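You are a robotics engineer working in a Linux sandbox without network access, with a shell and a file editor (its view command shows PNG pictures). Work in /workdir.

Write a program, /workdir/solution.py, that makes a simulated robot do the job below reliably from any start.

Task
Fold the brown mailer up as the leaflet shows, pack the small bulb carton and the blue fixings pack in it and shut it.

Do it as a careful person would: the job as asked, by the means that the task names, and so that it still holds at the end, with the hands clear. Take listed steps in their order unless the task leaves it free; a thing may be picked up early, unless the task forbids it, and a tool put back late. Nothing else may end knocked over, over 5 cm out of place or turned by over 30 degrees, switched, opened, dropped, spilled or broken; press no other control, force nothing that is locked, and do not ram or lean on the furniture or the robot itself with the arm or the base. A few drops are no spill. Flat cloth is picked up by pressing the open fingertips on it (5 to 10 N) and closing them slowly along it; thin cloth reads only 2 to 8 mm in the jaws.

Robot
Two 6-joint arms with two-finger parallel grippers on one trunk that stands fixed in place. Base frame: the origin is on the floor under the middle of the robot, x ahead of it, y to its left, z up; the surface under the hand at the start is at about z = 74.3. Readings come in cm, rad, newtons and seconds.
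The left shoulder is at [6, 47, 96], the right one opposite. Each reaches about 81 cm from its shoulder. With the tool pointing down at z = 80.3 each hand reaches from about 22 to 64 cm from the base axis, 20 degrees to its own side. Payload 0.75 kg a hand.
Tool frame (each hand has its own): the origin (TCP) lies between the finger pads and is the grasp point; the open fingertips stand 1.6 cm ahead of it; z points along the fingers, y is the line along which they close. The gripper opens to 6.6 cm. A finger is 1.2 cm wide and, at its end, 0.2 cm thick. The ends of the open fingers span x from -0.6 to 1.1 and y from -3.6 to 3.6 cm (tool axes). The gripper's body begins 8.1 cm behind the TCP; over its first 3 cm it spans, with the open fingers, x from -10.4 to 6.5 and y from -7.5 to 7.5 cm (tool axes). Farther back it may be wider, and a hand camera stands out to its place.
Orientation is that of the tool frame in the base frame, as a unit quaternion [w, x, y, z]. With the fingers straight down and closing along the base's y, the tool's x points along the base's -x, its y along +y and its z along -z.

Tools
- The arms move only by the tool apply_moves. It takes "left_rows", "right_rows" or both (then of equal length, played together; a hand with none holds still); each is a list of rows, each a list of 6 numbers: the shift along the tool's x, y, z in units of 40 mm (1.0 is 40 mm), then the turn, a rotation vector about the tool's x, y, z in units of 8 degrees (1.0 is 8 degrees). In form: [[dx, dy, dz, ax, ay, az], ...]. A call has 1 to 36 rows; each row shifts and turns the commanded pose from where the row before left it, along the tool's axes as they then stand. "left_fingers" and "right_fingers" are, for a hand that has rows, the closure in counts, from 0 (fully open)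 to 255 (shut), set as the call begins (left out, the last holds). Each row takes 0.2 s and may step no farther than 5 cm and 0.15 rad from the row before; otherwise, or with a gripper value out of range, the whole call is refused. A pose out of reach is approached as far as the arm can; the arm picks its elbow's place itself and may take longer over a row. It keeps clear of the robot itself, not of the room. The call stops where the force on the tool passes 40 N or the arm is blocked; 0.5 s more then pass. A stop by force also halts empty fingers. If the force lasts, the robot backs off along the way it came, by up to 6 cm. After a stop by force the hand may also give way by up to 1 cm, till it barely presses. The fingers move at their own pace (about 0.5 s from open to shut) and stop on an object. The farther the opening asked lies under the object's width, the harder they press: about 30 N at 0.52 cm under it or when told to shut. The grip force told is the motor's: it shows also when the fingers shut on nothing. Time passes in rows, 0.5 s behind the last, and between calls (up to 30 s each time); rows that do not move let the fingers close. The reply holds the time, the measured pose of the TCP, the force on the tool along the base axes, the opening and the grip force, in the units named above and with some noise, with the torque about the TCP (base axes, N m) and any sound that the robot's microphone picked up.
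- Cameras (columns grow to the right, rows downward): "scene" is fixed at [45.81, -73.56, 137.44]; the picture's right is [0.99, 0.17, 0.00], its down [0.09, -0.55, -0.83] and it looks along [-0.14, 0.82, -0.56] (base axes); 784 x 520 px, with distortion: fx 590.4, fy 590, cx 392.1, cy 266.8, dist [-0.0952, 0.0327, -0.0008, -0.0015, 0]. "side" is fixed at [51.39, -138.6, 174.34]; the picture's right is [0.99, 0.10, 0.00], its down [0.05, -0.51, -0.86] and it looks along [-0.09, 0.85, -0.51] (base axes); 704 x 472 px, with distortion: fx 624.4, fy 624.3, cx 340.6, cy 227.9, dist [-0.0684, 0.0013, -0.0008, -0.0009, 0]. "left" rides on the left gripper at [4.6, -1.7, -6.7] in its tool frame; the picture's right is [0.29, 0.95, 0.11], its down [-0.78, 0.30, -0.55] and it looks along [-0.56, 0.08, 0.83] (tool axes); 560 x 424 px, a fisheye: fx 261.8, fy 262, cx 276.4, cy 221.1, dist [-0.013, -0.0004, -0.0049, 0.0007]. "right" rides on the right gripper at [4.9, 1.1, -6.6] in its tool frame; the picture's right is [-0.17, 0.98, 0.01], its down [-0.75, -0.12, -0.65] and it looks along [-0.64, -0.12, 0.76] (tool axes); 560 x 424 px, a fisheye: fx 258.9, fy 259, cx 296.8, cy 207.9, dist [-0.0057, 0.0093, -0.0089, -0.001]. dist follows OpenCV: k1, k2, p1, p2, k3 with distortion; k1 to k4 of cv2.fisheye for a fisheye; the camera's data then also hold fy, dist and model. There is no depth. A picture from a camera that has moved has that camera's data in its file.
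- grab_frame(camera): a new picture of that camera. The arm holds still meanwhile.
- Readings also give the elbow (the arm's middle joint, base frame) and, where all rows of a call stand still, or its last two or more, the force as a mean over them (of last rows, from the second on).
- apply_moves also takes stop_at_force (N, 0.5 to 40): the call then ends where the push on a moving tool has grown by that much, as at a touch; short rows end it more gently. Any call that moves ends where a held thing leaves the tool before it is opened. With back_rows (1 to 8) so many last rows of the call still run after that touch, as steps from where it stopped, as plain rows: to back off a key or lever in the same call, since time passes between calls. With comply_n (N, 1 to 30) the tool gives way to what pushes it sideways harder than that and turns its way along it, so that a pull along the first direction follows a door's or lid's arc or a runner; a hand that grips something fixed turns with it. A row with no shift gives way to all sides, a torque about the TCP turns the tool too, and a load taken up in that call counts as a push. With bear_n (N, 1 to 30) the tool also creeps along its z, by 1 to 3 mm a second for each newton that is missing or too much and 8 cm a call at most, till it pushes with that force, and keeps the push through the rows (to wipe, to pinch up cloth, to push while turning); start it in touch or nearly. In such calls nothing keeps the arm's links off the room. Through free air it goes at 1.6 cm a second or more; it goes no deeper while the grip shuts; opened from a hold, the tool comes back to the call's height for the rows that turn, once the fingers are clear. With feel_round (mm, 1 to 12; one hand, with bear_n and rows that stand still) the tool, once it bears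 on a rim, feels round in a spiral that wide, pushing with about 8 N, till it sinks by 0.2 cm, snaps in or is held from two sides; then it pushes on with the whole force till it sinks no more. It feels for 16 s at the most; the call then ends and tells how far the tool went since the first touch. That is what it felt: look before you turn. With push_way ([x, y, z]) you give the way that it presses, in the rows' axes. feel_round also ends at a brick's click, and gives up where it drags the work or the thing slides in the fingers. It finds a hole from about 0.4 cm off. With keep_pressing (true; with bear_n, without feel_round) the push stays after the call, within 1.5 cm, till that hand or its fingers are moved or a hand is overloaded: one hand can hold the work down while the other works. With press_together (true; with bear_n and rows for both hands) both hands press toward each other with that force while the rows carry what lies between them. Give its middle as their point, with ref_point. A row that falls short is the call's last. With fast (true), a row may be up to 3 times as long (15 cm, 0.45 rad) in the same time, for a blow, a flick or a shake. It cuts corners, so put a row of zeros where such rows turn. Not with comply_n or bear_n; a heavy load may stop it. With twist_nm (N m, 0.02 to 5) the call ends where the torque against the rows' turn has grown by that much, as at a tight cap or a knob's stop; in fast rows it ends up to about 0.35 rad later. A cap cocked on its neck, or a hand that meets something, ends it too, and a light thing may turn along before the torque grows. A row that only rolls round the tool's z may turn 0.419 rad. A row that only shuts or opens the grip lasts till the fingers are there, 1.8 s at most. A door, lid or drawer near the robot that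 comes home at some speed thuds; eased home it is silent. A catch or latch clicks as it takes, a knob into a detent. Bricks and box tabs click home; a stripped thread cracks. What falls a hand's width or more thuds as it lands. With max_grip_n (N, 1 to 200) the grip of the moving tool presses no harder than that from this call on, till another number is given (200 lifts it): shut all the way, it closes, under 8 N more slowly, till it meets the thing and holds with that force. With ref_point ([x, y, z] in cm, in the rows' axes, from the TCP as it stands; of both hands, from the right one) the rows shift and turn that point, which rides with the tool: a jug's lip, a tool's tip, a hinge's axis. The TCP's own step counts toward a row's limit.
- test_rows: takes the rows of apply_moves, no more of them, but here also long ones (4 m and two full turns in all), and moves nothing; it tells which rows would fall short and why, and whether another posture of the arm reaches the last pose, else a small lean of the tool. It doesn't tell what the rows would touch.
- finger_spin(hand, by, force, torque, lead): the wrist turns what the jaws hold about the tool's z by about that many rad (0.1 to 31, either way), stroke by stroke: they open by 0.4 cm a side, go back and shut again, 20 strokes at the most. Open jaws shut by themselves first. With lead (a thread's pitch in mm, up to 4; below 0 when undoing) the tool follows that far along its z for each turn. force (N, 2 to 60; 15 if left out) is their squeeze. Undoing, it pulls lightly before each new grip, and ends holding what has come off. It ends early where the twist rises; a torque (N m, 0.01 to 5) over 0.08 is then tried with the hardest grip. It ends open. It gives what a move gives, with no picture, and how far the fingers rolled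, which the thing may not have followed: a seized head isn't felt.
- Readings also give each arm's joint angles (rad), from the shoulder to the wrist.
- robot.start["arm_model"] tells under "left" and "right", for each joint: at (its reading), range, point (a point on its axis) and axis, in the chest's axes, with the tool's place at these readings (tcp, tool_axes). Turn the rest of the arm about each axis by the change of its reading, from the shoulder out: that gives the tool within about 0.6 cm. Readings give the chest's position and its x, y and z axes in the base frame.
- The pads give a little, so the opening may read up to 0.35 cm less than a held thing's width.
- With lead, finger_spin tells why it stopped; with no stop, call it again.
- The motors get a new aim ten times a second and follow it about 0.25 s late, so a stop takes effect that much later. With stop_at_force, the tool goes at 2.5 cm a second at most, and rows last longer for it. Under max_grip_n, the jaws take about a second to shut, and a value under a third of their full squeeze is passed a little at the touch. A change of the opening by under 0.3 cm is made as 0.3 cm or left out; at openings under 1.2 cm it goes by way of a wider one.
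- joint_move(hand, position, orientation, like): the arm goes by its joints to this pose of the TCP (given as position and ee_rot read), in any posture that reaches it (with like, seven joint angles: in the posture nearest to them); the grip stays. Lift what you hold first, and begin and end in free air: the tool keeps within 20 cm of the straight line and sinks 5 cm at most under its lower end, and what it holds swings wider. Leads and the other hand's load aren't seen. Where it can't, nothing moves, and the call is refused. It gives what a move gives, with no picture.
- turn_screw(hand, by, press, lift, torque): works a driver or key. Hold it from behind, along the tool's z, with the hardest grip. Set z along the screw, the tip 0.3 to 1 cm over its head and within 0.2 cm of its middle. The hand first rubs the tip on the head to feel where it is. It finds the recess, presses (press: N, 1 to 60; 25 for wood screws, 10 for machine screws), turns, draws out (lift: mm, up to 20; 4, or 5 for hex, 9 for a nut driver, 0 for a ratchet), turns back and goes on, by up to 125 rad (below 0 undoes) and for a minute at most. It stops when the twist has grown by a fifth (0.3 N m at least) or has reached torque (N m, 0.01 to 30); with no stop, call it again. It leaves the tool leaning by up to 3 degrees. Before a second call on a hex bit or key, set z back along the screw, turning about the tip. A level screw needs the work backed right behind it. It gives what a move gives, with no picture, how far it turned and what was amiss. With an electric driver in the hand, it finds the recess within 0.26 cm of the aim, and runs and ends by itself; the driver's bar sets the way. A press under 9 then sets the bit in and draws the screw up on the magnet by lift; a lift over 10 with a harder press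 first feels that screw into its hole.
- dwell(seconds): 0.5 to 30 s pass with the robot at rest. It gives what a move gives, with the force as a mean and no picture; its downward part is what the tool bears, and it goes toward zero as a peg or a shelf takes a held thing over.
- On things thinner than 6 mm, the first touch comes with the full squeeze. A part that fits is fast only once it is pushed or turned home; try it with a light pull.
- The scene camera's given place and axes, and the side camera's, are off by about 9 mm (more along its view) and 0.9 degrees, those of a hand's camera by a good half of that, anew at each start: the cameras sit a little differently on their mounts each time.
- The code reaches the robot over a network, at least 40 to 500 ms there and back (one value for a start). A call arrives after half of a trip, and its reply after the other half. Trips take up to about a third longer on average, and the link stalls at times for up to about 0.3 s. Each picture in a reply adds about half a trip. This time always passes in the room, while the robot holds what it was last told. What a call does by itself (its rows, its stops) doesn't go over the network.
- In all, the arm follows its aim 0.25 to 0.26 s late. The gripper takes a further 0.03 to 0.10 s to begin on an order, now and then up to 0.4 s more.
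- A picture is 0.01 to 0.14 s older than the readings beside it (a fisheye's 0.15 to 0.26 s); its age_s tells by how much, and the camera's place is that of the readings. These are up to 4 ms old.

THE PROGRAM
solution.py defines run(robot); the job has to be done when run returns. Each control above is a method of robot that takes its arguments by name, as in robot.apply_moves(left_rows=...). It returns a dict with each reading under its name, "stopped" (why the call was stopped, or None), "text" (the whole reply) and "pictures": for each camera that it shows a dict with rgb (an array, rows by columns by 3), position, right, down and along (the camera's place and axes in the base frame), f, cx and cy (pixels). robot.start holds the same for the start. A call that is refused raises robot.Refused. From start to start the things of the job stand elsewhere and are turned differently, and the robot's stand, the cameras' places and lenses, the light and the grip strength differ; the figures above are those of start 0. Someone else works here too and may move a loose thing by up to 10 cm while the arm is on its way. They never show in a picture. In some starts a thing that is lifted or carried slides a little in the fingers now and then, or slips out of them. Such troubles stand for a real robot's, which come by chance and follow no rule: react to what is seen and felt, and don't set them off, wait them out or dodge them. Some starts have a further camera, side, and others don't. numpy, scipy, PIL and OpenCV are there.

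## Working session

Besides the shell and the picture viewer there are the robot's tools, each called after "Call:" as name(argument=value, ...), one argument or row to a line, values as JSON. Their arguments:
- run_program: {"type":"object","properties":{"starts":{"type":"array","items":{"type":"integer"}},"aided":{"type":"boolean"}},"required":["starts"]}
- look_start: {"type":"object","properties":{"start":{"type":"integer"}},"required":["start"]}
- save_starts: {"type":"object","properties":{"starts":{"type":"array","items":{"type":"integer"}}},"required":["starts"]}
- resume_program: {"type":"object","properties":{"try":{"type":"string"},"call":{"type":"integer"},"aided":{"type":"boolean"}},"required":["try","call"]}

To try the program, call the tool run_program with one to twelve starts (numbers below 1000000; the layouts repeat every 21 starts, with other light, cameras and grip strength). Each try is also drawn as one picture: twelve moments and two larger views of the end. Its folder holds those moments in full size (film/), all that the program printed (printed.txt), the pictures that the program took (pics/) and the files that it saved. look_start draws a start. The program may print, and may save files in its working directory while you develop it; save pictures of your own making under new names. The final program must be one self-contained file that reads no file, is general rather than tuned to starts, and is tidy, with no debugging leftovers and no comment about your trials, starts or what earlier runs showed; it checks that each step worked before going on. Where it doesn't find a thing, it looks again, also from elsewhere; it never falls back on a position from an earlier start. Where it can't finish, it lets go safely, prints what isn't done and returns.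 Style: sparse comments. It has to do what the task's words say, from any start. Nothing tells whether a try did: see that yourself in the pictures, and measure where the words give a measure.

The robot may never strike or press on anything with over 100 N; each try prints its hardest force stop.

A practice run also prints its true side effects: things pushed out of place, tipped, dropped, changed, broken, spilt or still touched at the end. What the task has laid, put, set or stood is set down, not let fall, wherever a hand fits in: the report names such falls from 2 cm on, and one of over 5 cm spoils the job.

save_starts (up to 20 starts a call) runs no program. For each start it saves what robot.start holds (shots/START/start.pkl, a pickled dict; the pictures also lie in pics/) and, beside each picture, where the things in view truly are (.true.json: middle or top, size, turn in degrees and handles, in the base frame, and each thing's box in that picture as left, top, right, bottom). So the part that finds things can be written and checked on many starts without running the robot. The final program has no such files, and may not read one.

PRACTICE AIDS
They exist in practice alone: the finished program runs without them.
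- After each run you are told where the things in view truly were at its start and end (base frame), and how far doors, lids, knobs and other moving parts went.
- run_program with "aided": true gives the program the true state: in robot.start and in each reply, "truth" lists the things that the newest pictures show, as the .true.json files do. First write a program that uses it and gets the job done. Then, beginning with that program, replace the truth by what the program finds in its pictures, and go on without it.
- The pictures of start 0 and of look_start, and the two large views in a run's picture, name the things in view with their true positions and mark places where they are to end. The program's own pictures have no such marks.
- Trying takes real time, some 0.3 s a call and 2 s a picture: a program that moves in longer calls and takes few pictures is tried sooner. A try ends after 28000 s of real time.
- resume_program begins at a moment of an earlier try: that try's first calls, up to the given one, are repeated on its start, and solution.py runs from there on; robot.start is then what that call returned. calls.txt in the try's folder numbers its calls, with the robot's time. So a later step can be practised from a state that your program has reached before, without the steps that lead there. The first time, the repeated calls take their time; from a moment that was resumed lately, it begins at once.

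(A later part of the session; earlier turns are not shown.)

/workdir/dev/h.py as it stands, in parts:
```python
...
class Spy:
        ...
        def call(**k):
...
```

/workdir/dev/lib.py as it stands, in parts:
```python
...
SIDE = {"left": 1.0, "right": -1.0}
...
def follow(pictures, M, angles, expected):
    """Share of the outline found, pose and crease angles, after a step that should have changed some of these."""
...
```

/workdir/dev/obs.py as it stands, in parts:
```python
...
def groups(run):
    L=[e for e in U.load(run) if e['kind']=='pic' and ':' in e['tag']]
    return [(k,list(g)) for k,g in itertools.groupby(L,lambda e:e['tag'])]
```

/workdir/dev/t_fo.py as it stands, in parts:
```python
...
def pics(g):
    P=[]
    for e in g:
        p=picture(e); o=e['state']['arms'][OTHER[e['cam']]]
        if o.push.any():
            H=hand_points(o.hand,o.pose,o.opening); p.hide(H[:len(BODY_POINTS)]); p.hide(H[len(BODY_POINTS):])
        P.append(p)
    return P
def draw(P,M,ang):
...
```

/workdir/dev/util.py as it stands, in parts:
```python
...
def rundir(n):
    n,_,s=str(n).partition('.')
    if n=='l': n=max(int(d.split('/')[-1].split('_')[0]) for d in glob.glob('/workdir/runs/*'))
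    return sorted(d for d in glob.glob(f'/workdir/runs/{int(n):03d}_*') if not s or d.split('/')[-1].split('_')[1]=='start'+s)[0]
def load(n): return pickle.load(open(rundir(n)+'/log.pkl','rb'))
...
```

```bash
cd /workdir/dev; cat obs.py t_fo.py ed.py; cat ../src/30_vision.py ../src/33_items.py
```

```text
from h import *
import itertools
def groups(run):
    L=[e for e in U.load(run) if e['kind']=='pic' and ':' in e['tag']]
    return [(k,list(g)) for k,g in itertools.groupby(L,lambda e:e['tag'])]
from obs import *
def pics(g):
    P=[]
    for e in g:
        p=picture(e); o=e['state']['arms'][OTHER[e['cam']]]
        if o.push.any():
            H=hand_points(o.hand,o.pose,o.opening); p.hide(H[:len(BODY_POINTS)]); p.hide(H[len(BODY_POINTS):])
        P.append(p)
    return P
def draw(P,M,ang):
    ims=[]
    for p in P:
        im=np.clip(p.rgb*1.3,0,255).astype(np.uint8); im[p.blind]//=2
        _,px,n,b=contour(p,stance(M,np.r_[np.zeros(6),[ang[k] for k in CREASES]]))
        for q,d in zip(px,b):
            if d>.7: cv2.circle(im,tuple(np.round(q).astype(int)),1,(255,255,0) if np.isinf(d) else (0,255,255),-1)
        ims.append(im)
    return ims

if __name__=='__main__':
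  exec(os.environ.get('SET',''),vars(lib)); lim=float(sys.argv[2]) if len(sys.argv)>2 else 5
  for run in sys.argv[1].split(','):
    G=groups(run); ang=None; E=[]; prev={}
    for k,g in G:
        e=g[-1]; M=e['state']['M']
        if ang is None: ang=dict(e['before'])
        else: ang.update({n:v for n,v in e['before'].items() if v!=last[n]})
        last=e['ang']; P=pics(g); ex=dict(e['expect'])
        if 'lock' in k: h=e['cam']; ex.update({h+' top':80,h+' inner':100}); ang.update({h+' back ear':90,h+' front ear':90})
        share,M,ang=follow(P,M,ang,ex); D=inv(e['G']@e['Mt'])@M; fresh=set().union(*[x['fresh'] for x in g])
        E.append([D[0,3],D[1,3],deg(yaw(D)),ang['front']-e['ang']['front'],ang['back']-e['ang']['back'],share])
        bad=[f"{SHORT[n]} {ang[n]:.0f}/{e['ang'][n]:.0f}" for n in CREASES if n in fresh and abs(ang[n]-e['ang'][n])>lim and abs(ang[n]-e['ang'][n]-prev.get(n,0))>2]
        prev={n:ang[n]-e['ang'][n] for n in CREASES}
        if lim<50 and (bad or share<.8 or np.abs(D[:2,3]).max()>.4): print(k,f"{share:.2f} {D[0,3]:.1f} {D[1,3]:.1f} {deg(yaw(D)):.1f}",*bad)
    print('==',run,np.mean(E[:11],0),np.mean(E[11:],0),np.std(E,0))
import re
class F:
    def __init__(s,p): s.p='/workdir/src/'+p+'.py'; s.s=open(s.p).read()
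    def rep(s,a,b):
        assert s.s.count(a)>=1,a
        s.s=s.s.replace(a,b); s.save()
    def method(s,name,new):
        m=re.search(r'    def '+name+r'\(self.*?(?=\n    def |\n    @|\n\n\n|\Z)',s.s,re.S)
        s.s=s.s[:m.start()]+new.strip('\n')+('' if s.s[m.end():].startswith('\n\n') else '\n')+s.s[m.end():]; s.save()
    def func(s,name,new):
        m=re.search(r'^def '+name+r'\(.*?(?=\n\n\n|\n\Z)',s.s,re.S|re.M); s.s=s.s[:m.start()]+new.strip('\n')+s.s[m.end():]; s.save()
    def add(s,t): s.s+=t; s.save()
    def save(s): open(s.p,'w').write(s.s)
# Seeing

GROUND = np.stack(np.meshgrid(np.arange(-10, 90, 0.5), np.arange(-70, 70, 0.5), [0], indexing="ij"), -1)[:, :, 0]


class Picture:
    """A hand camera's picture. Once balanced, its tint is -0.25 on the table and 0.25 on the card."""

    def __init__(self, data):
        self.rgb = cv2.GaussianBlur(np.asarray(data["rgb"], np.float32), (0, 0), 0.7) + 4
        self.chroma = np.log(self.rgb[..., ::2] / self.rgb[..., 1:2])
        self.light = self.rgb.max(2)
        u, _, vt = np.linalg.svd(np.array([data["right"], data["down"], data["along"]], float).T)
        self.T = pose(u @ vt, data["position"])
        self.f = np.array([data["f"], data.get("fy", data["f"])], float)
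        self.c = np.array([data["cx"], data["cy"]], float)
        self.k = np.asarray(data["dist"], float)
        self.q = self.tint = self.blue = self.cool = self.brown = self.blind = self.shade = self.dark = None

    def balance(self, arm):
        table, card, light, corners = arm.palette
        blind = corners.astype(np.uint8)
        for finger in self.project(finger_points(arm.opening), arm.mount).reshape(2, 4, -1, 2):
            for k in range(16):
                cv2.fillConvexPoly(blind, cv2.convexHull(finger[:, k:k + 2].reshape(-1, 2).astype(np.int32)), 1)
        self.blind = grown(blind, 7)
        share = (self.chroma[..., 0] - table[0]) / (card - table)[0]
        self.tint = share / 2 - 0.25
        self.blue = self.chroma[..., 1] - table[1] - np.clip(share, 0, 1.5) * (card - table)[1]
        self.cool = (self.chroma - table) @ (-1, 1)
        self.shade = self.light / light
        self.dark = self.shade < 0.36
        self.brown = np.clip(np.min([4 * self.tint, 0.85 - 5 * self.blue, 3.2 - 4 * self.tint], 0), -1, 1)

    def hide(self, points):
        """Marks the pixels behind something that spans these points as blind."""
        hull = cv2.convexHull(self.project(points).astype(np.int32))
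        self.blind = self.blind | grown(cv2.fillConvexPoly(np.zeros(self.blind.shape, np.uint8), hull, 1), 4)

    def covered(self, M, angles):
        """The pixels that show the mailer."""
        mask = np.zeros(self.light.shape, np.uint8)
        for name, T in fold(angles).items():
            cv2.fillPoly(mask, [self.project(apply(M @ T, RIMS[name][0])).astype(np.int32)], 1)
        return mask

    def stretch(self, angle):
        s, k = np.minimum(angle * angle, 1.7), self.k
        return 1 + s * (k[0] + s * (k[1] + s * (k[2] + s * k[3])))

    def project(self, points, T=None):
        local = apply(inv(self.T if T is None else T), points)
        r = np.maximum(np.hypot(local[..., 0], local[..., 1]), 1e-9)
        angle = np.arctan2(r, local[..., 2])
        return local[..., :2] * (angle * self.stretch(angle) / r)[..., None] * self.f + self.c

    def rays(self, px):
        flat = (px - self.c) / self.f
        angle = seen = np.linalg.norm(flat, axis=-1, keepdims=True)
        for _ in range(4):
            angle = seen / self.stretch(angle)
        return np.concatenate([unit(flat) * np.sin(angle), np.cos(angle)], -1) @ self.T[:3, :3].T

    def meet(self, rays, height):
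        """Where rays from the camera come down to a height."""
        return self.T[:2, 3] + rays[:, :2] * (height - self.T[2, 3]) / np.minimum(rays[:, 2:], -0.01)


def sample(image, px):
    return map_coordinates(image, [px[..., 1], px[..., 0]], order=1, cval=0)


def learn_palette(pictures, height):
    """One camera's colours of the table and the card, their brightness, and the pixels that never see."""
    near = GROUND[(abs(GROUND[..., 0] - 39) < 11) & (abs(GROUND[..., 1]) < 32)] + height * Z
    values = np.vstack([np.transpose([sample(image, p.project(near)) for image in (*cv2.split(p.chroma), p.light)])
                        for p in pictures])
    values = values[values[:, 2] > 70]
    cut = np.percentile(values[:, 0], [15, 85]).mean()
    for _ in range(5):
        table, card = np.median(values[values[:, 0] < cut], 0), np.median(values[values[:, 0] >= cut], 0)
        cut = (table + card)[0] / 2
    return table[:2], card[:2], table[2], np.max([p.light for p in pictures], 0) < 0.4 * table[2]


def grown(mask, by):
    disc = cv2.getStructuringElement(cv2.MORPH_ELLIPSE, (2 * abs(by) + 1,) * 2)
    return (cv2.dilate if by > 0 else cv2.erode)(mask.astype(np.uint8), disc) > 0


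def nudged(T, x):
    return T @ pose(rotation(x[:3]), x[3:])


def crossing(profiles):
    """Where each profile passes from its first value to its last, in samples."""
    left = (profiles - profiles[:, -1:]) / (profiles[:, :1] - profiles[:, -1:] + 1e-6)
    return np.clip(left, 0, 1).sum(1) - 0.5


def search_lines(picture, T, points, along, reach):
    px = picture.project(points, T)
    d = picture.project(points + 0.02 * along, T) - px
    normals = unit(np.c_[-d[:, 1], d[:, 0]])
    steps = np.arange(-reach - 4, reach + 4.1, 0.5)
    return px[:, None] + normals[:, None] * steps[None, :, None], normals, steps


def best_steps(lines, normals, values, score, least):
    """Sub-pixel place of the best scoring step on each search line."""
    k, i = score.argmax(1), np.arange(len(score))
    fine = 0.5 * crossing(values[i[:, None], k[:, None] + np.arange(3, 14)])
    return lines[i, k + 3] + normals * fine[:, None], normals, score[i, k] > least


def finger_edges(picture, T, points, along, reach):
    lines, normals, _ = search_lines(picture, T, points, along, reach)
    light = sample(picture.light, lines)
    score = (light[:, 10:-6] - light[:, 6:-10]) / (light[:, 4:-12] + 15)
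    return best_steps(lines, normals, light, score, 0.15)


def table_edges(picture, T, points, along, reach):
    """Edges from brown card to green table."""
    lines, normals, steps = search_lines(picture, T, points, along, reach)
    tint, light = sample(picture.tint, lines), sample(picture.light, lines)
    inner, outer = tint[:, :-16], tint[:, 16:]
    ok = (inner > 0.03) & (outer < 0) & (inner - outer > 0.27) & (light[:, :-16] > 60)
    ok &= light[:, 16:] > 0.45 * light[:, :-16]
    score = (tint[:, 6:-10] - tint[:, 10:-6]) * ok * (1 - 0.3 * np.abs(steps[8:-8]) / reach)
    return best_steps(lines, normals, tint, score, 0.07)


def fit_camera(picture, T, points, along, find_edges, reaches, spread):
    """The camera pose that lays known edges on the picture, its information and its support."""
    x, information, support = np.zeros(6), np.zeros((6, 6)), 0
    for reach in reaches:
        px, normals, ok = find_edges(picture, nudged(T, x), points, along, reach)

        def misfit(y):
            return np.r_[((picture.project(points, nudged(T, y)) - px) * normals).sum(1)[ok], y / spread]

        fit = least_squares(misfit, x, loss="cauchy", f_scale=reach / 4, x_scale=spread, max_nfev=12)
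        x, information = fit.x, fit.jac[:-6].T @ fit.jac[:-6]
        support = (np.abs(fit.fun[:-6]) < 1).sum()
    return nudged(T, x), information, support


def finger_outline(opening):
    corners = np.array([(1.11, 1.45, -3), (0.49, 0.18, 0), (0.49, 0, 0), (-0.49, 0, 0), (-1.53, 0.28, -3)])
    points, along = [], []
    for s in (1, -1):
        c = (corners + Y * opening / 2) * [1, s, 1]
        for a, b, count in ((c[0], c[1], 14), (c[2], c[3], 6), (c[3], c[4], 14)):
            points += [a + (b - a) * t for t in np.linspace(0, 1, count + 2)[1:-1]]
            along += [s * unit(b - a)] * count
    return np.array(points), np.array(along)


def blank_outline():
    edge = [(p, d) for name in PANELS for p, d in zip(*RIMS[name])
            if all(depth_in(other, p + 0.6 * d) < -0.35 for other in PANELS)
            and not (abs(p[1]) > 21.2 and 1.6 < abs(p[0]) < 4.05)]
    return np.array([p for p, _ in edge]), np.array([d for _, d in edge])


BLANK_EDGE, BLANK_OUT = blank_outline()


def camera_over_blank(picture, T, reaches):
    """The camera's pose in the frame of the flat blank, from a guess at it."""
    facing = ((T[:3, 3] - BLANK_EDGE) * BLANK_OUT).sum(1) > 0
    points = BLANK_EDGE + np.outer(np.where(facing, -0.5, 0.5) * CARD, Z)
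    return fit_camera(picture, T, points, np.cross(Z, BLANK_OUT), table_edges, reaches,
                      np.repeat([0.03, 0.7], 3))


def find_blank(pictures, height):
    """Rough pose of the flat blank, by matching its shape to the brown seen on the table."""
    brown = np.zeros(GROUND.shape[:2], np.float32)
    for picture in pictures:
        px = picture.project(GROUND + height * Z)
        tint, light = sample(picture.tint, px), sample(picture.light, px)
        brown += (light > 70) * (((tint > 0.07) & (tint < 0.55)) * 1.0 - (tint < -0.05))
    best = (-np.inf, None)
    for yaw in rad(np.arange(-180, 180, 3)):
        shape = np.zeros((129, 129), np.float32)
        for outline in OUTLINES.values():
            corners = (outline @ rotation(Z * yaw)[:2, :2].T)[:, ::-1] * 2 + 64
            cv2.fillPoly(shape, [np.round(corners).astype(np.int32)], 1.0)
        shape = 2 * shape - cv2.dilate(shape, np.ones((13, 13), np.uint8))
        _, score, _, (j, i) = cv2.minMaxLoc(cv2.matchTemplate(brown, shape, cv2.TM_CCORR))
        if score > best[0]:
            best = (score, flat_pose(*GROUND[i + 64, j + 64, :2], height, yaw))
    return best[1]


def calibrate(arms, pictures, M):
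    """Joint offsets, camera mounts and the blank's pose, from views of the flat blank."""
    mount_spread = np.repeat([0.006, 0.5], 3)
    given = {hand: arm.mount for hand, arm in arms.items()}

    def weight(information, floor):
        spread = np.linalg.inv(information + 1e-3 * np.eye(6)) * 0.5 + np.diag(np.repeat(floor, 3) ** 2)
        return np.linalg.cholesky(np.linalg.inv(spread)).T

    def error(seen, T):
        return seen[1] @ np.r_[turn_between(seen[0], T), apply(inv(seen[0]), T[:3, 3])]

    def adopt(x):
        for (hand, arm), part in zip(arms.items(), x[4:].reshape(-1, 12)):
            arm.offset, arm.mount = 0.03 * part[:6], nudged(given[hand], part[6:] * mount_spread)
        return M @ flat_pose(*x[:3], 0.05 * x[3])

    def camera(arm, picture):
        return chain(arm.hand, picture.q + arm.offset)[0] @ arm.mount

    def misfit(x):
        back = inv(adopt(x))
        return np.concatenate([x[4:], *[error(seen, arms[hand].mount) for hand, seen in mounts.items()],
                               *[error(seen, back @ camera(arm, picture)) for arm, picture, seen in views]])

    mounts = {}
    for hand, arm in arms.items():
        fits = [fit_camera(picture, arm.mount, *finger_outline(arm.opening), finger_edges,
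                           (30, 20, 10, 5, 3), mount_spread) for picture in pictures[hand]]
        fits = sorted(fits, key=lambda fit: -fit[2])[:5]
        middle = np.median([fit[0][:3, 3] for fit in fits], 0)
        T, information, _ = min(fits, key=lambda fit: np.linalg.norm(fit[0][:3, 3] - middle))
        mounts[hand] = (T, weight(information, [0.004, 0.02]))
    x, views = np.zeros(4 + 12 * len(arms)), []
    for reaches in ((30, 30, 20, 12, 8, 5, 3), (15, 8, 5, 3), (5, 3)):
        x = least_squares(misfit, x, loss="soft_l1", f_scale=2.0, max_nfev=30).x
        back, views = inv(adopt(x)), []
        for hand, arm in arms.items():
            for picture in pictures[hand]:
                T, information, support = camera_over_blank(picture, back @ camera(arm, picture), reaches)
                if support >= 40:
                    views.append((arm, picture, (T, weight(information, [0.002, 0.05]))))
    fit = least_squares(misfit, x, loss="soft_l1", f_scale=2.0, max_nfev=30)
    found = adopt(fit.x)
    for hand, arm in arms.items():
        for picture in pictures[hand]:
            picture.T = camera(arm, picture)
    enough = all(sum(view[0] is arm for view in views) >= 4 for arm in arms.values())
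    return found, enough and np.median(np.abs(fit.fun)) < 2
# The things to pack

CARTON, PACK = "small bulb carton", "blue fixings pack"
SIZES = {CARTON: np.array([7.2, 3.2, 3.2]), PACK: np.array([6.6, 4.2, 1.8])}
CORNERS = np.array([(x, y, z) for x in (-0.5, 0.5) for y in (-0.5, 0.5) for z in (-0.5, 0.5)])
COMPASS = np.array([np.cos(rad(np.arange(0, 360, 10))), np.sin(rad(np.arange(0, 360, 10)))])


def fit_block(picture, rays, size, floor):
    """Misfit, pose and size of a block on the floor whose outline these rays graze."""
    outline = picture.meet(rays, floor + size[2])
    reach = (outline @ COMPASS).max(0)

    def block(x):
        sides = size * (1 + 0.05 * np.r_[x[3:], x[3:].mean()])
        return flat_pose(x[0], x[1], floor + sides[2] / 2, x[2]), sides

    def misfit(x):
        T, sides = block(x)
        corners = picture.meet(apply(T, CORNERS * sides) - picture.T[:3, 3], floor + size[2])
        return np.r_[(corners @ COMPASS).max(0) - reach, 0.25 * x[3:]]

    fits = [least_squares(misfit, [*outline.mean(0), yaw, 0, 0], max_nfev=15) for yaw in rad([0, 60, 120])]
    fit = min(fits, key=lambda fit: fit.cost)
    return np.sqrt(np.mean(fit.fun ** 2)), *block(fit.x)


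def sightings(picture, name, floor, mailer):
    """(misfit, pose, size) for each patch of the picture that looks like the named thing."""
    odd = np.where(grown(mailer, 8), (picture.blue > 0.13) | (picture.tint > 0.5) & (picture.shade > 0.6),
                   (abs(picture.blue) > 0.11) | (picture.tint > -0.1) | picture.dark)
    odd = grown(grown(grown(odd & ~picture.blind, 2), -5), 3)
    count, labels = cv2.connectedComponents(odd.astype(np.uint8))
    for patch in (labels == k for k in range(1, count)):
        if (np.percentile(picture.cool[patch], [5, 95]).sum() > 0) != (name == PACK) or picture.dark[patch].mean() > 0.6:
            continue
        rays = picture.rays(cv2.convexHull(cv2.findNonZero(patch.astype(np.uint8)))[:, 0])
        if rays[:, 2].max() < -0.35:
            fits = [fit_block(picture, rays, SIZES[name][order], floor) for order in ([0, 1, 2], [0, 2, 1], [1, 2, 0])]
            yield min(((misfit + 0.06 * k, T, size) for k, (misfit, T, size) in enumerate(fits)), key=lambda fit: fit[0])


def table_room(pictures, M, items):
    """How far each ground point is from the table's edge and from things that are not part of the job."""
    free = np.zeros(GROUND.shape[:2], np.uint8)
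    for picture in pictures:
        green = (abs(picture.tint + 0.27) < 0.15) & (abs(picture.blue) < 0.11) & ~picture.dark & ~picture.blind
        free |= sample(grown(green, -1).astype(np.float32), picture.project(GROUND + M[2, 3] * Z)) > 0.5
    for outline in OUTLINES.values():
        corners = (outline @ M[:2, :2].T + M[:2, 3] - GROUND[0, 0, :2]) * 2
        cv2.fillPoly(free, [np.round(corners[:, ::-1]).astype(np.int32)], 1)
    for T, size in items.values():
        free |= np.all(abs(apply(inv(T), GROUND)[..., :2]) < size[:2] / 2 + 1, -1)
    return cv2.distanceTransform(grown(grown(free, 4), -4).astype(np.uint8), cv2.DIST_L2, 5) / 2


def room_at(room, points):
    return sample(room, (points[..., :2] - GROUND[0, 0, :2])[..., ::-1] * 2)
```

```bash
cd /workdir/dev; cat > v_ob.py <<'E'
# usage: v_ob.py run.start call[,call] [true]  -> overlay of true (or perceived) state
from t_fo import *
run=sys.argv[1]; rows=[]; marks=pickle.load(open(U.rundir(run)+'/marks.pkl','rb'))
for k,g in groups(run):
    e=g[-1]
    if str(e['n']) in sys.argv[2].split(','):
        m=[v for n,v in marks.items() if n.endswith(str(e['n']))]
        M,ang=(e['G']@e['Mt'],e['ang']) if len(sys.argv)>3 or not m else (m[0]['rig']['M'],m[0]['rig']['angles'])
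        print(k,[x['n'] for x in g],'tilt',e['tilt'],{SHORT[n]:(round(ang[n]),round(e['ang'][n])) for n in CREASES if abs(ang[n]-e['ang'][n])>3})
        ims=draw(pics(g)[:3],M,ang); rows.append(np.hstack((ims+[ims[0]*0]*2)[:3]))
cv2.imwrite('/workdir/tmp/a.png',np.vstack(rows)[...,::-1])
E
python v_ob.py 56.5 603,660,706
```

```text
31:fold_wing [595, 597, 599, 601, 603] tilt 0 {'lo': (94, 90), 'lt': (78, 85), 'li': (101, 94), 'rw': (21, 95)}
35:fold_wing [658, 660] tilt 1 {'lw': (76, 96), 'lt': (78, 85), 'li': (101, 94), 'rw': (78, 98)}
37:shut_lid [701, 704, 706] tilt 0 {'L': (86, 91), 'lw': (77, 96), 'lt': (77, 85), 'li': (101, 94), 'rw': (78, 98)}
```

View /workdir/tmp/a.png

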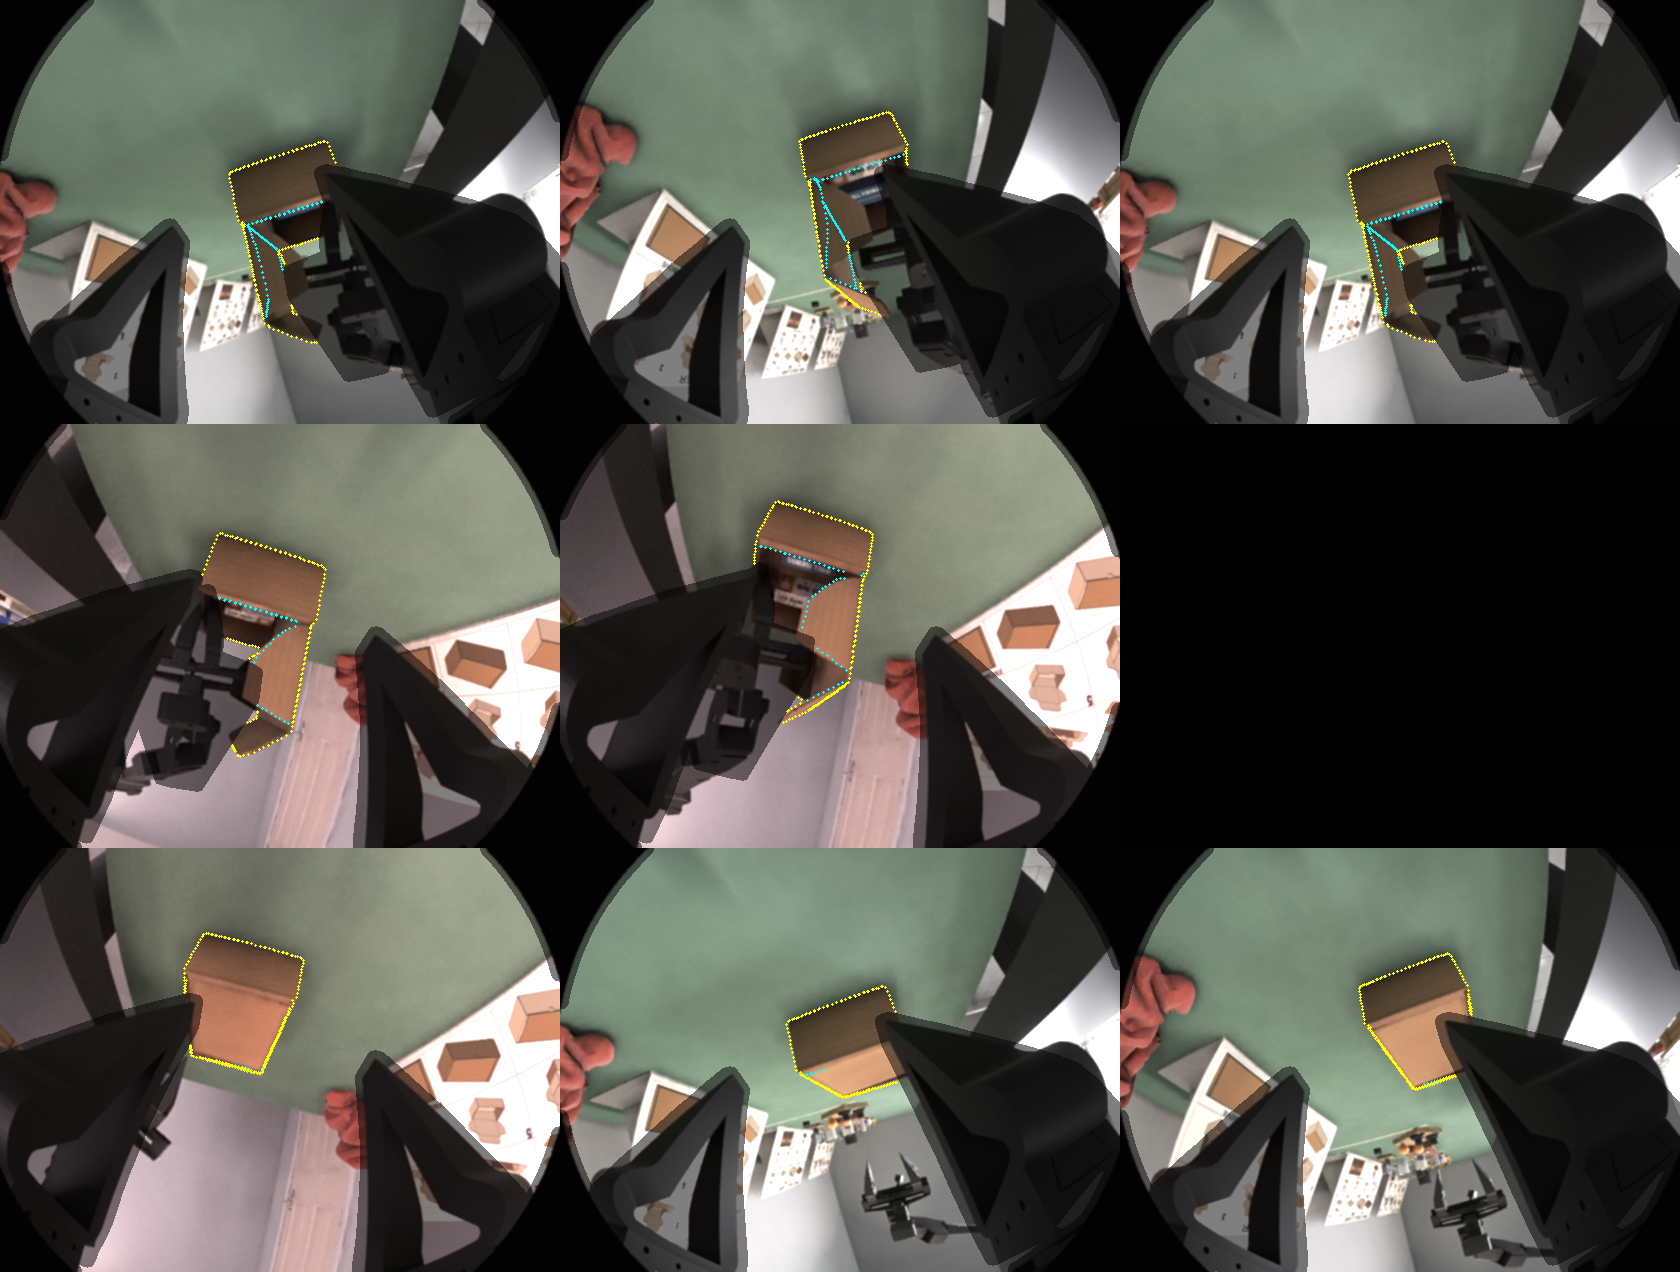

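```bash
cd /workdir/dev; python - <<'E'
from t_fo import *
for run in '56.1','56.5':
    G=groups(run)
    for k,g in G[-10:]:
        e=g[-1]; D=inv(e['state']['M'])@e['G']@e['Mt']; print(k,e['n'],D[:3,3],round(deg(yaw(D)),1),e['tilt'],{SHORT[n]:round(e['ang'][n]) for n in ('front','back','lid','tuck')})
    k,g=G[-1]; e=g[-1]; P=pics(g)
    for b in (e['before'],{**e['ang'],'lid':0,'tuck':55}):
        sh,M,a=follow(P,e['state']['M'],b,e['expect']); print(sh,{SHORT[n]:round(a[n]) for n in CREASES})
    for e in U.load(run):
        if e['kind']=='dwell' and 'fold_wing' in e['where']: print([l for l in e['text'].split('\n') if 'opening' in l or 'finger' in l])
E
```

```text
25:pack 492 [0.06 0.08 0.01] 0.1 0 {'F': 89, 'B': 89, 'L': 0, 'T': 0}
26:shut_box 502 [0.07 0.12 0.13] 0.2 1 {'F': 89, 'B': 89, 'L': 0, 'T': 0}
27:fold_tuck 515 [0.08 0.01 0.06] 0.6 0 {'F': 89, 'B': 90, 'L': 1, 'T': 54}
28:shut_box 528 [ 0.35 -0.36  0.01] -0.7 0 {'F': 91, 'B': 90, 'L': 1, 'T': 54}
29:fold_wing 544 [-0.33 -0.12  0.01] -0.1 0 {'F': 91, 'B': 90, 'L': 0, 'T': 50}
30:shut_box 554 [-0.21 -0.06  0.01] 0.6 0 {'F': 91, 'B': 90, 'L': -1, 'T': 50}
31:shut_box 565 [0.16 0.2  0.01] -0.0 0 {'F': 91, 'B': 90, 'L': -1, 'T': 50}
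32:fold_wing 581 [-0.    0.3   0.01] 0.7 0 {'F': 91, 'B': 90, 'L': -1, 'T': 50}
33:shut_box 591 [0.14 0.2  0.01] 0.1 0 {'F': 91, 'B': 90, 'L': -1, 'T': 50}
34:shut_lid 623 [-0.8  -0.27  0.01] 4.4 0 {'F': 89, 'B': 91, 'L': 91, 'T': 89}
0.9763469119579501 {'F': 91, 'B': 91, 'L': 86, 'T': 88, 'lbe': 90, 'lfe': 90, 'lw': 79, 'lo': 91, 'lt': 78, 'li': 101, 'rbe': 90, 'rfe': 90, 'rw': 83, 'ro': 90, 'rt': 78, 'ri': 101}
0.9808219178082191 {'F': 90, 'B': 91, 'L': 86, 'T': 88, 'lbe': 90, 'lfe': 90, 'lw': 94, 'lo': 91, 'lt': 86, 'li': 94, 'rbe': 90, 'rfe': 90, 'rw': 96, 'ro': 91, 'rt': 80, 'ri': 99}
['left_opening: 0.24', 'left_finger_force: 33.1', 'right_opening: 1.27', 'right_finger_force: 0.7']
['left_opening: 1.27', 'left_finger_force: 0.7', 'right_opening: 0.24', 'right_finger_force: 33.4']
28:shut_box 550 [0.06 0.13 0.09] 0.4 1 {'F': 89, 'B': 89, 'L': 0, 'T': 0}
29:fold_tuck 563 [ 0.15 -0.    0.01] 0.3 0 {'F': 89, 'B': 90, 'L': 1, 'T': 54}
30:shut_box 582 [ 0.26 -0.28 -0.03] 0.2 0 {'F': 91, 'B': 90, 'L': 1, 'T': 54}
31:fold_wing 603 [-0.03 -0.32 -0.04] -0.2 0 {'F': 91, 'B': 90, 'L': -1, 'T': 53}
32:fold_wing 624 [-0.14 -0.44 -0.03] -0.1 0 {'F': 91, 'B': 90, 'L': -1, 'T': 52}
33:shut_box 634 [ 0.14 -0.3  -0.04] 1.0 0 {'F': 91, 'B': 90, 'L': -1, 'T': 52}
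34:shut_box 644 [ 0.38  0.05 -0.02] 0.4 0 {'F': 91, 'B': 90, 'L': -1, 'T': 52}
35:fold_wing 660 [-0.14  0.35  0.05] -0.4 1 {'F': 91, 'B': 90, 'L': 0, 'T': 49}
36:shut_box 671 [ 0.17  0.28 -0.04] -0.6 0 {'F': 91, 'B': 90, 'L': 0, 'T': 49}
37:shut_lid 706 [-0.71 -0.33 -0.04] 5.5 0 {'F': 89, 'B': 91, 'L': 91, 'T': 88}
0.9890795631825273 {'F': 91, 'B': 91, 'L': 86, 'T': 86, 'lbe': 90, 'lfe': 90, 'lw': 77, 'lo': 91, 'lt': 77, 'li': 101, 'rbe': 90, 'rfe': 90, 'rw': 78, 'ro': 91, 'rt': 78, 'ri': 101}
0.9838187702265372 {'F': 90, 'B': 91, 'L': 86, 'T': 86, 'lbe': 90, 'lfe': 90, 'lw': 96, 'lo': 91, 'lt': 85, 'li': 94, 'rbe': 90, 'rfe': 90, 'rw': 98, 'ro': 91, 'rt': 80, 'ri': 99}
['left_opening: 0.23', 'left_finger_force: 33.2', 'right_opening: 1.16', 'right_finger_force: 1.1']
['left_opening: 0.23', 'left_finger_force: 32.8', 'right_opening: 1.12', 'right_finger_force: 0.9']
['left_opening: 1.19', 'left_finger_force: 1.0', 'right_opening: 0.23', 'right_finger_force: 33.0']
```

```bash
cd /workdir/dev; rm -rf ../tmp/src_056; cp -r ../src ../tmp/src_056; python - <<'E'
from h import *
import re,collections
D=collections.defaultdict(list)
for run in '56.1','56.5':
  for e in U.load(run):
    if 'text' in e:
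        for h in SIDE:
            if e['state']['arms'][h].width==0: D[[w for w in e['where'] if w not in('wait','travel','approach','insist','park','views','observe')][-1]].append(float(re.search(h+r'_opening: *([-0-9.]+)',e['text']).group(1)))
for k,v in D.items(): print(k,sorted(set(np.round(v,2).tolist())))
E
```

```text
pick [2.9, 2.93, 2.94, 2.98, 4.16, 4.32]
put_aside [2.9, 2.93, 4.16]
set_down [2.9, 2.93, 2.94, 2.95, 2.98, 4.16, 4.32]
press [0.0]
slide [0.0]
place [0.0]
pry [5.11, 5.14, 5.28, 5.3, 5.31, 5.35, 5.54, 5.59, 5.74, 5.81, 5.83, 5.93, 6.07, 6.24]
lift_back [0.17, 0.19, 0.2]
let_go [0.17, 0.19]
bend [0.0, 0.17, 0.19]
clamp_front [0.17, 0.19, 0.2, 0.22, 0.23, 0.24]
fold_sides [0.17, 0.19, 0.82, 0.84]
raise_side [0.17, 0.19, 0.82, 0.84]
roll_over [0.17, 0.19, 0.82, 0.84, 0.86]
lock_side [0.17, 0.19, 0.82, 0.84, 0.86, 0.89, 0.96, 1.01, 1.22]
unclamp [0.17, 0.19, 0.2, 0.23, 0.24, 0.82, 0.84, 0.86]
clamp_side [0.17, 0.19, 0.84, 0.86]
drag [0.82, 0.84]
put_in [2.94, 2.98, 4.16, 4.32]
shut_box [0.17, 0.19, 0.23, 0.24]
fold_tuck [0.17, 0.19, 0.2]
fold_wing [0.23, 0.24]
back_up [0.0]
shut_lid [0.0]
```

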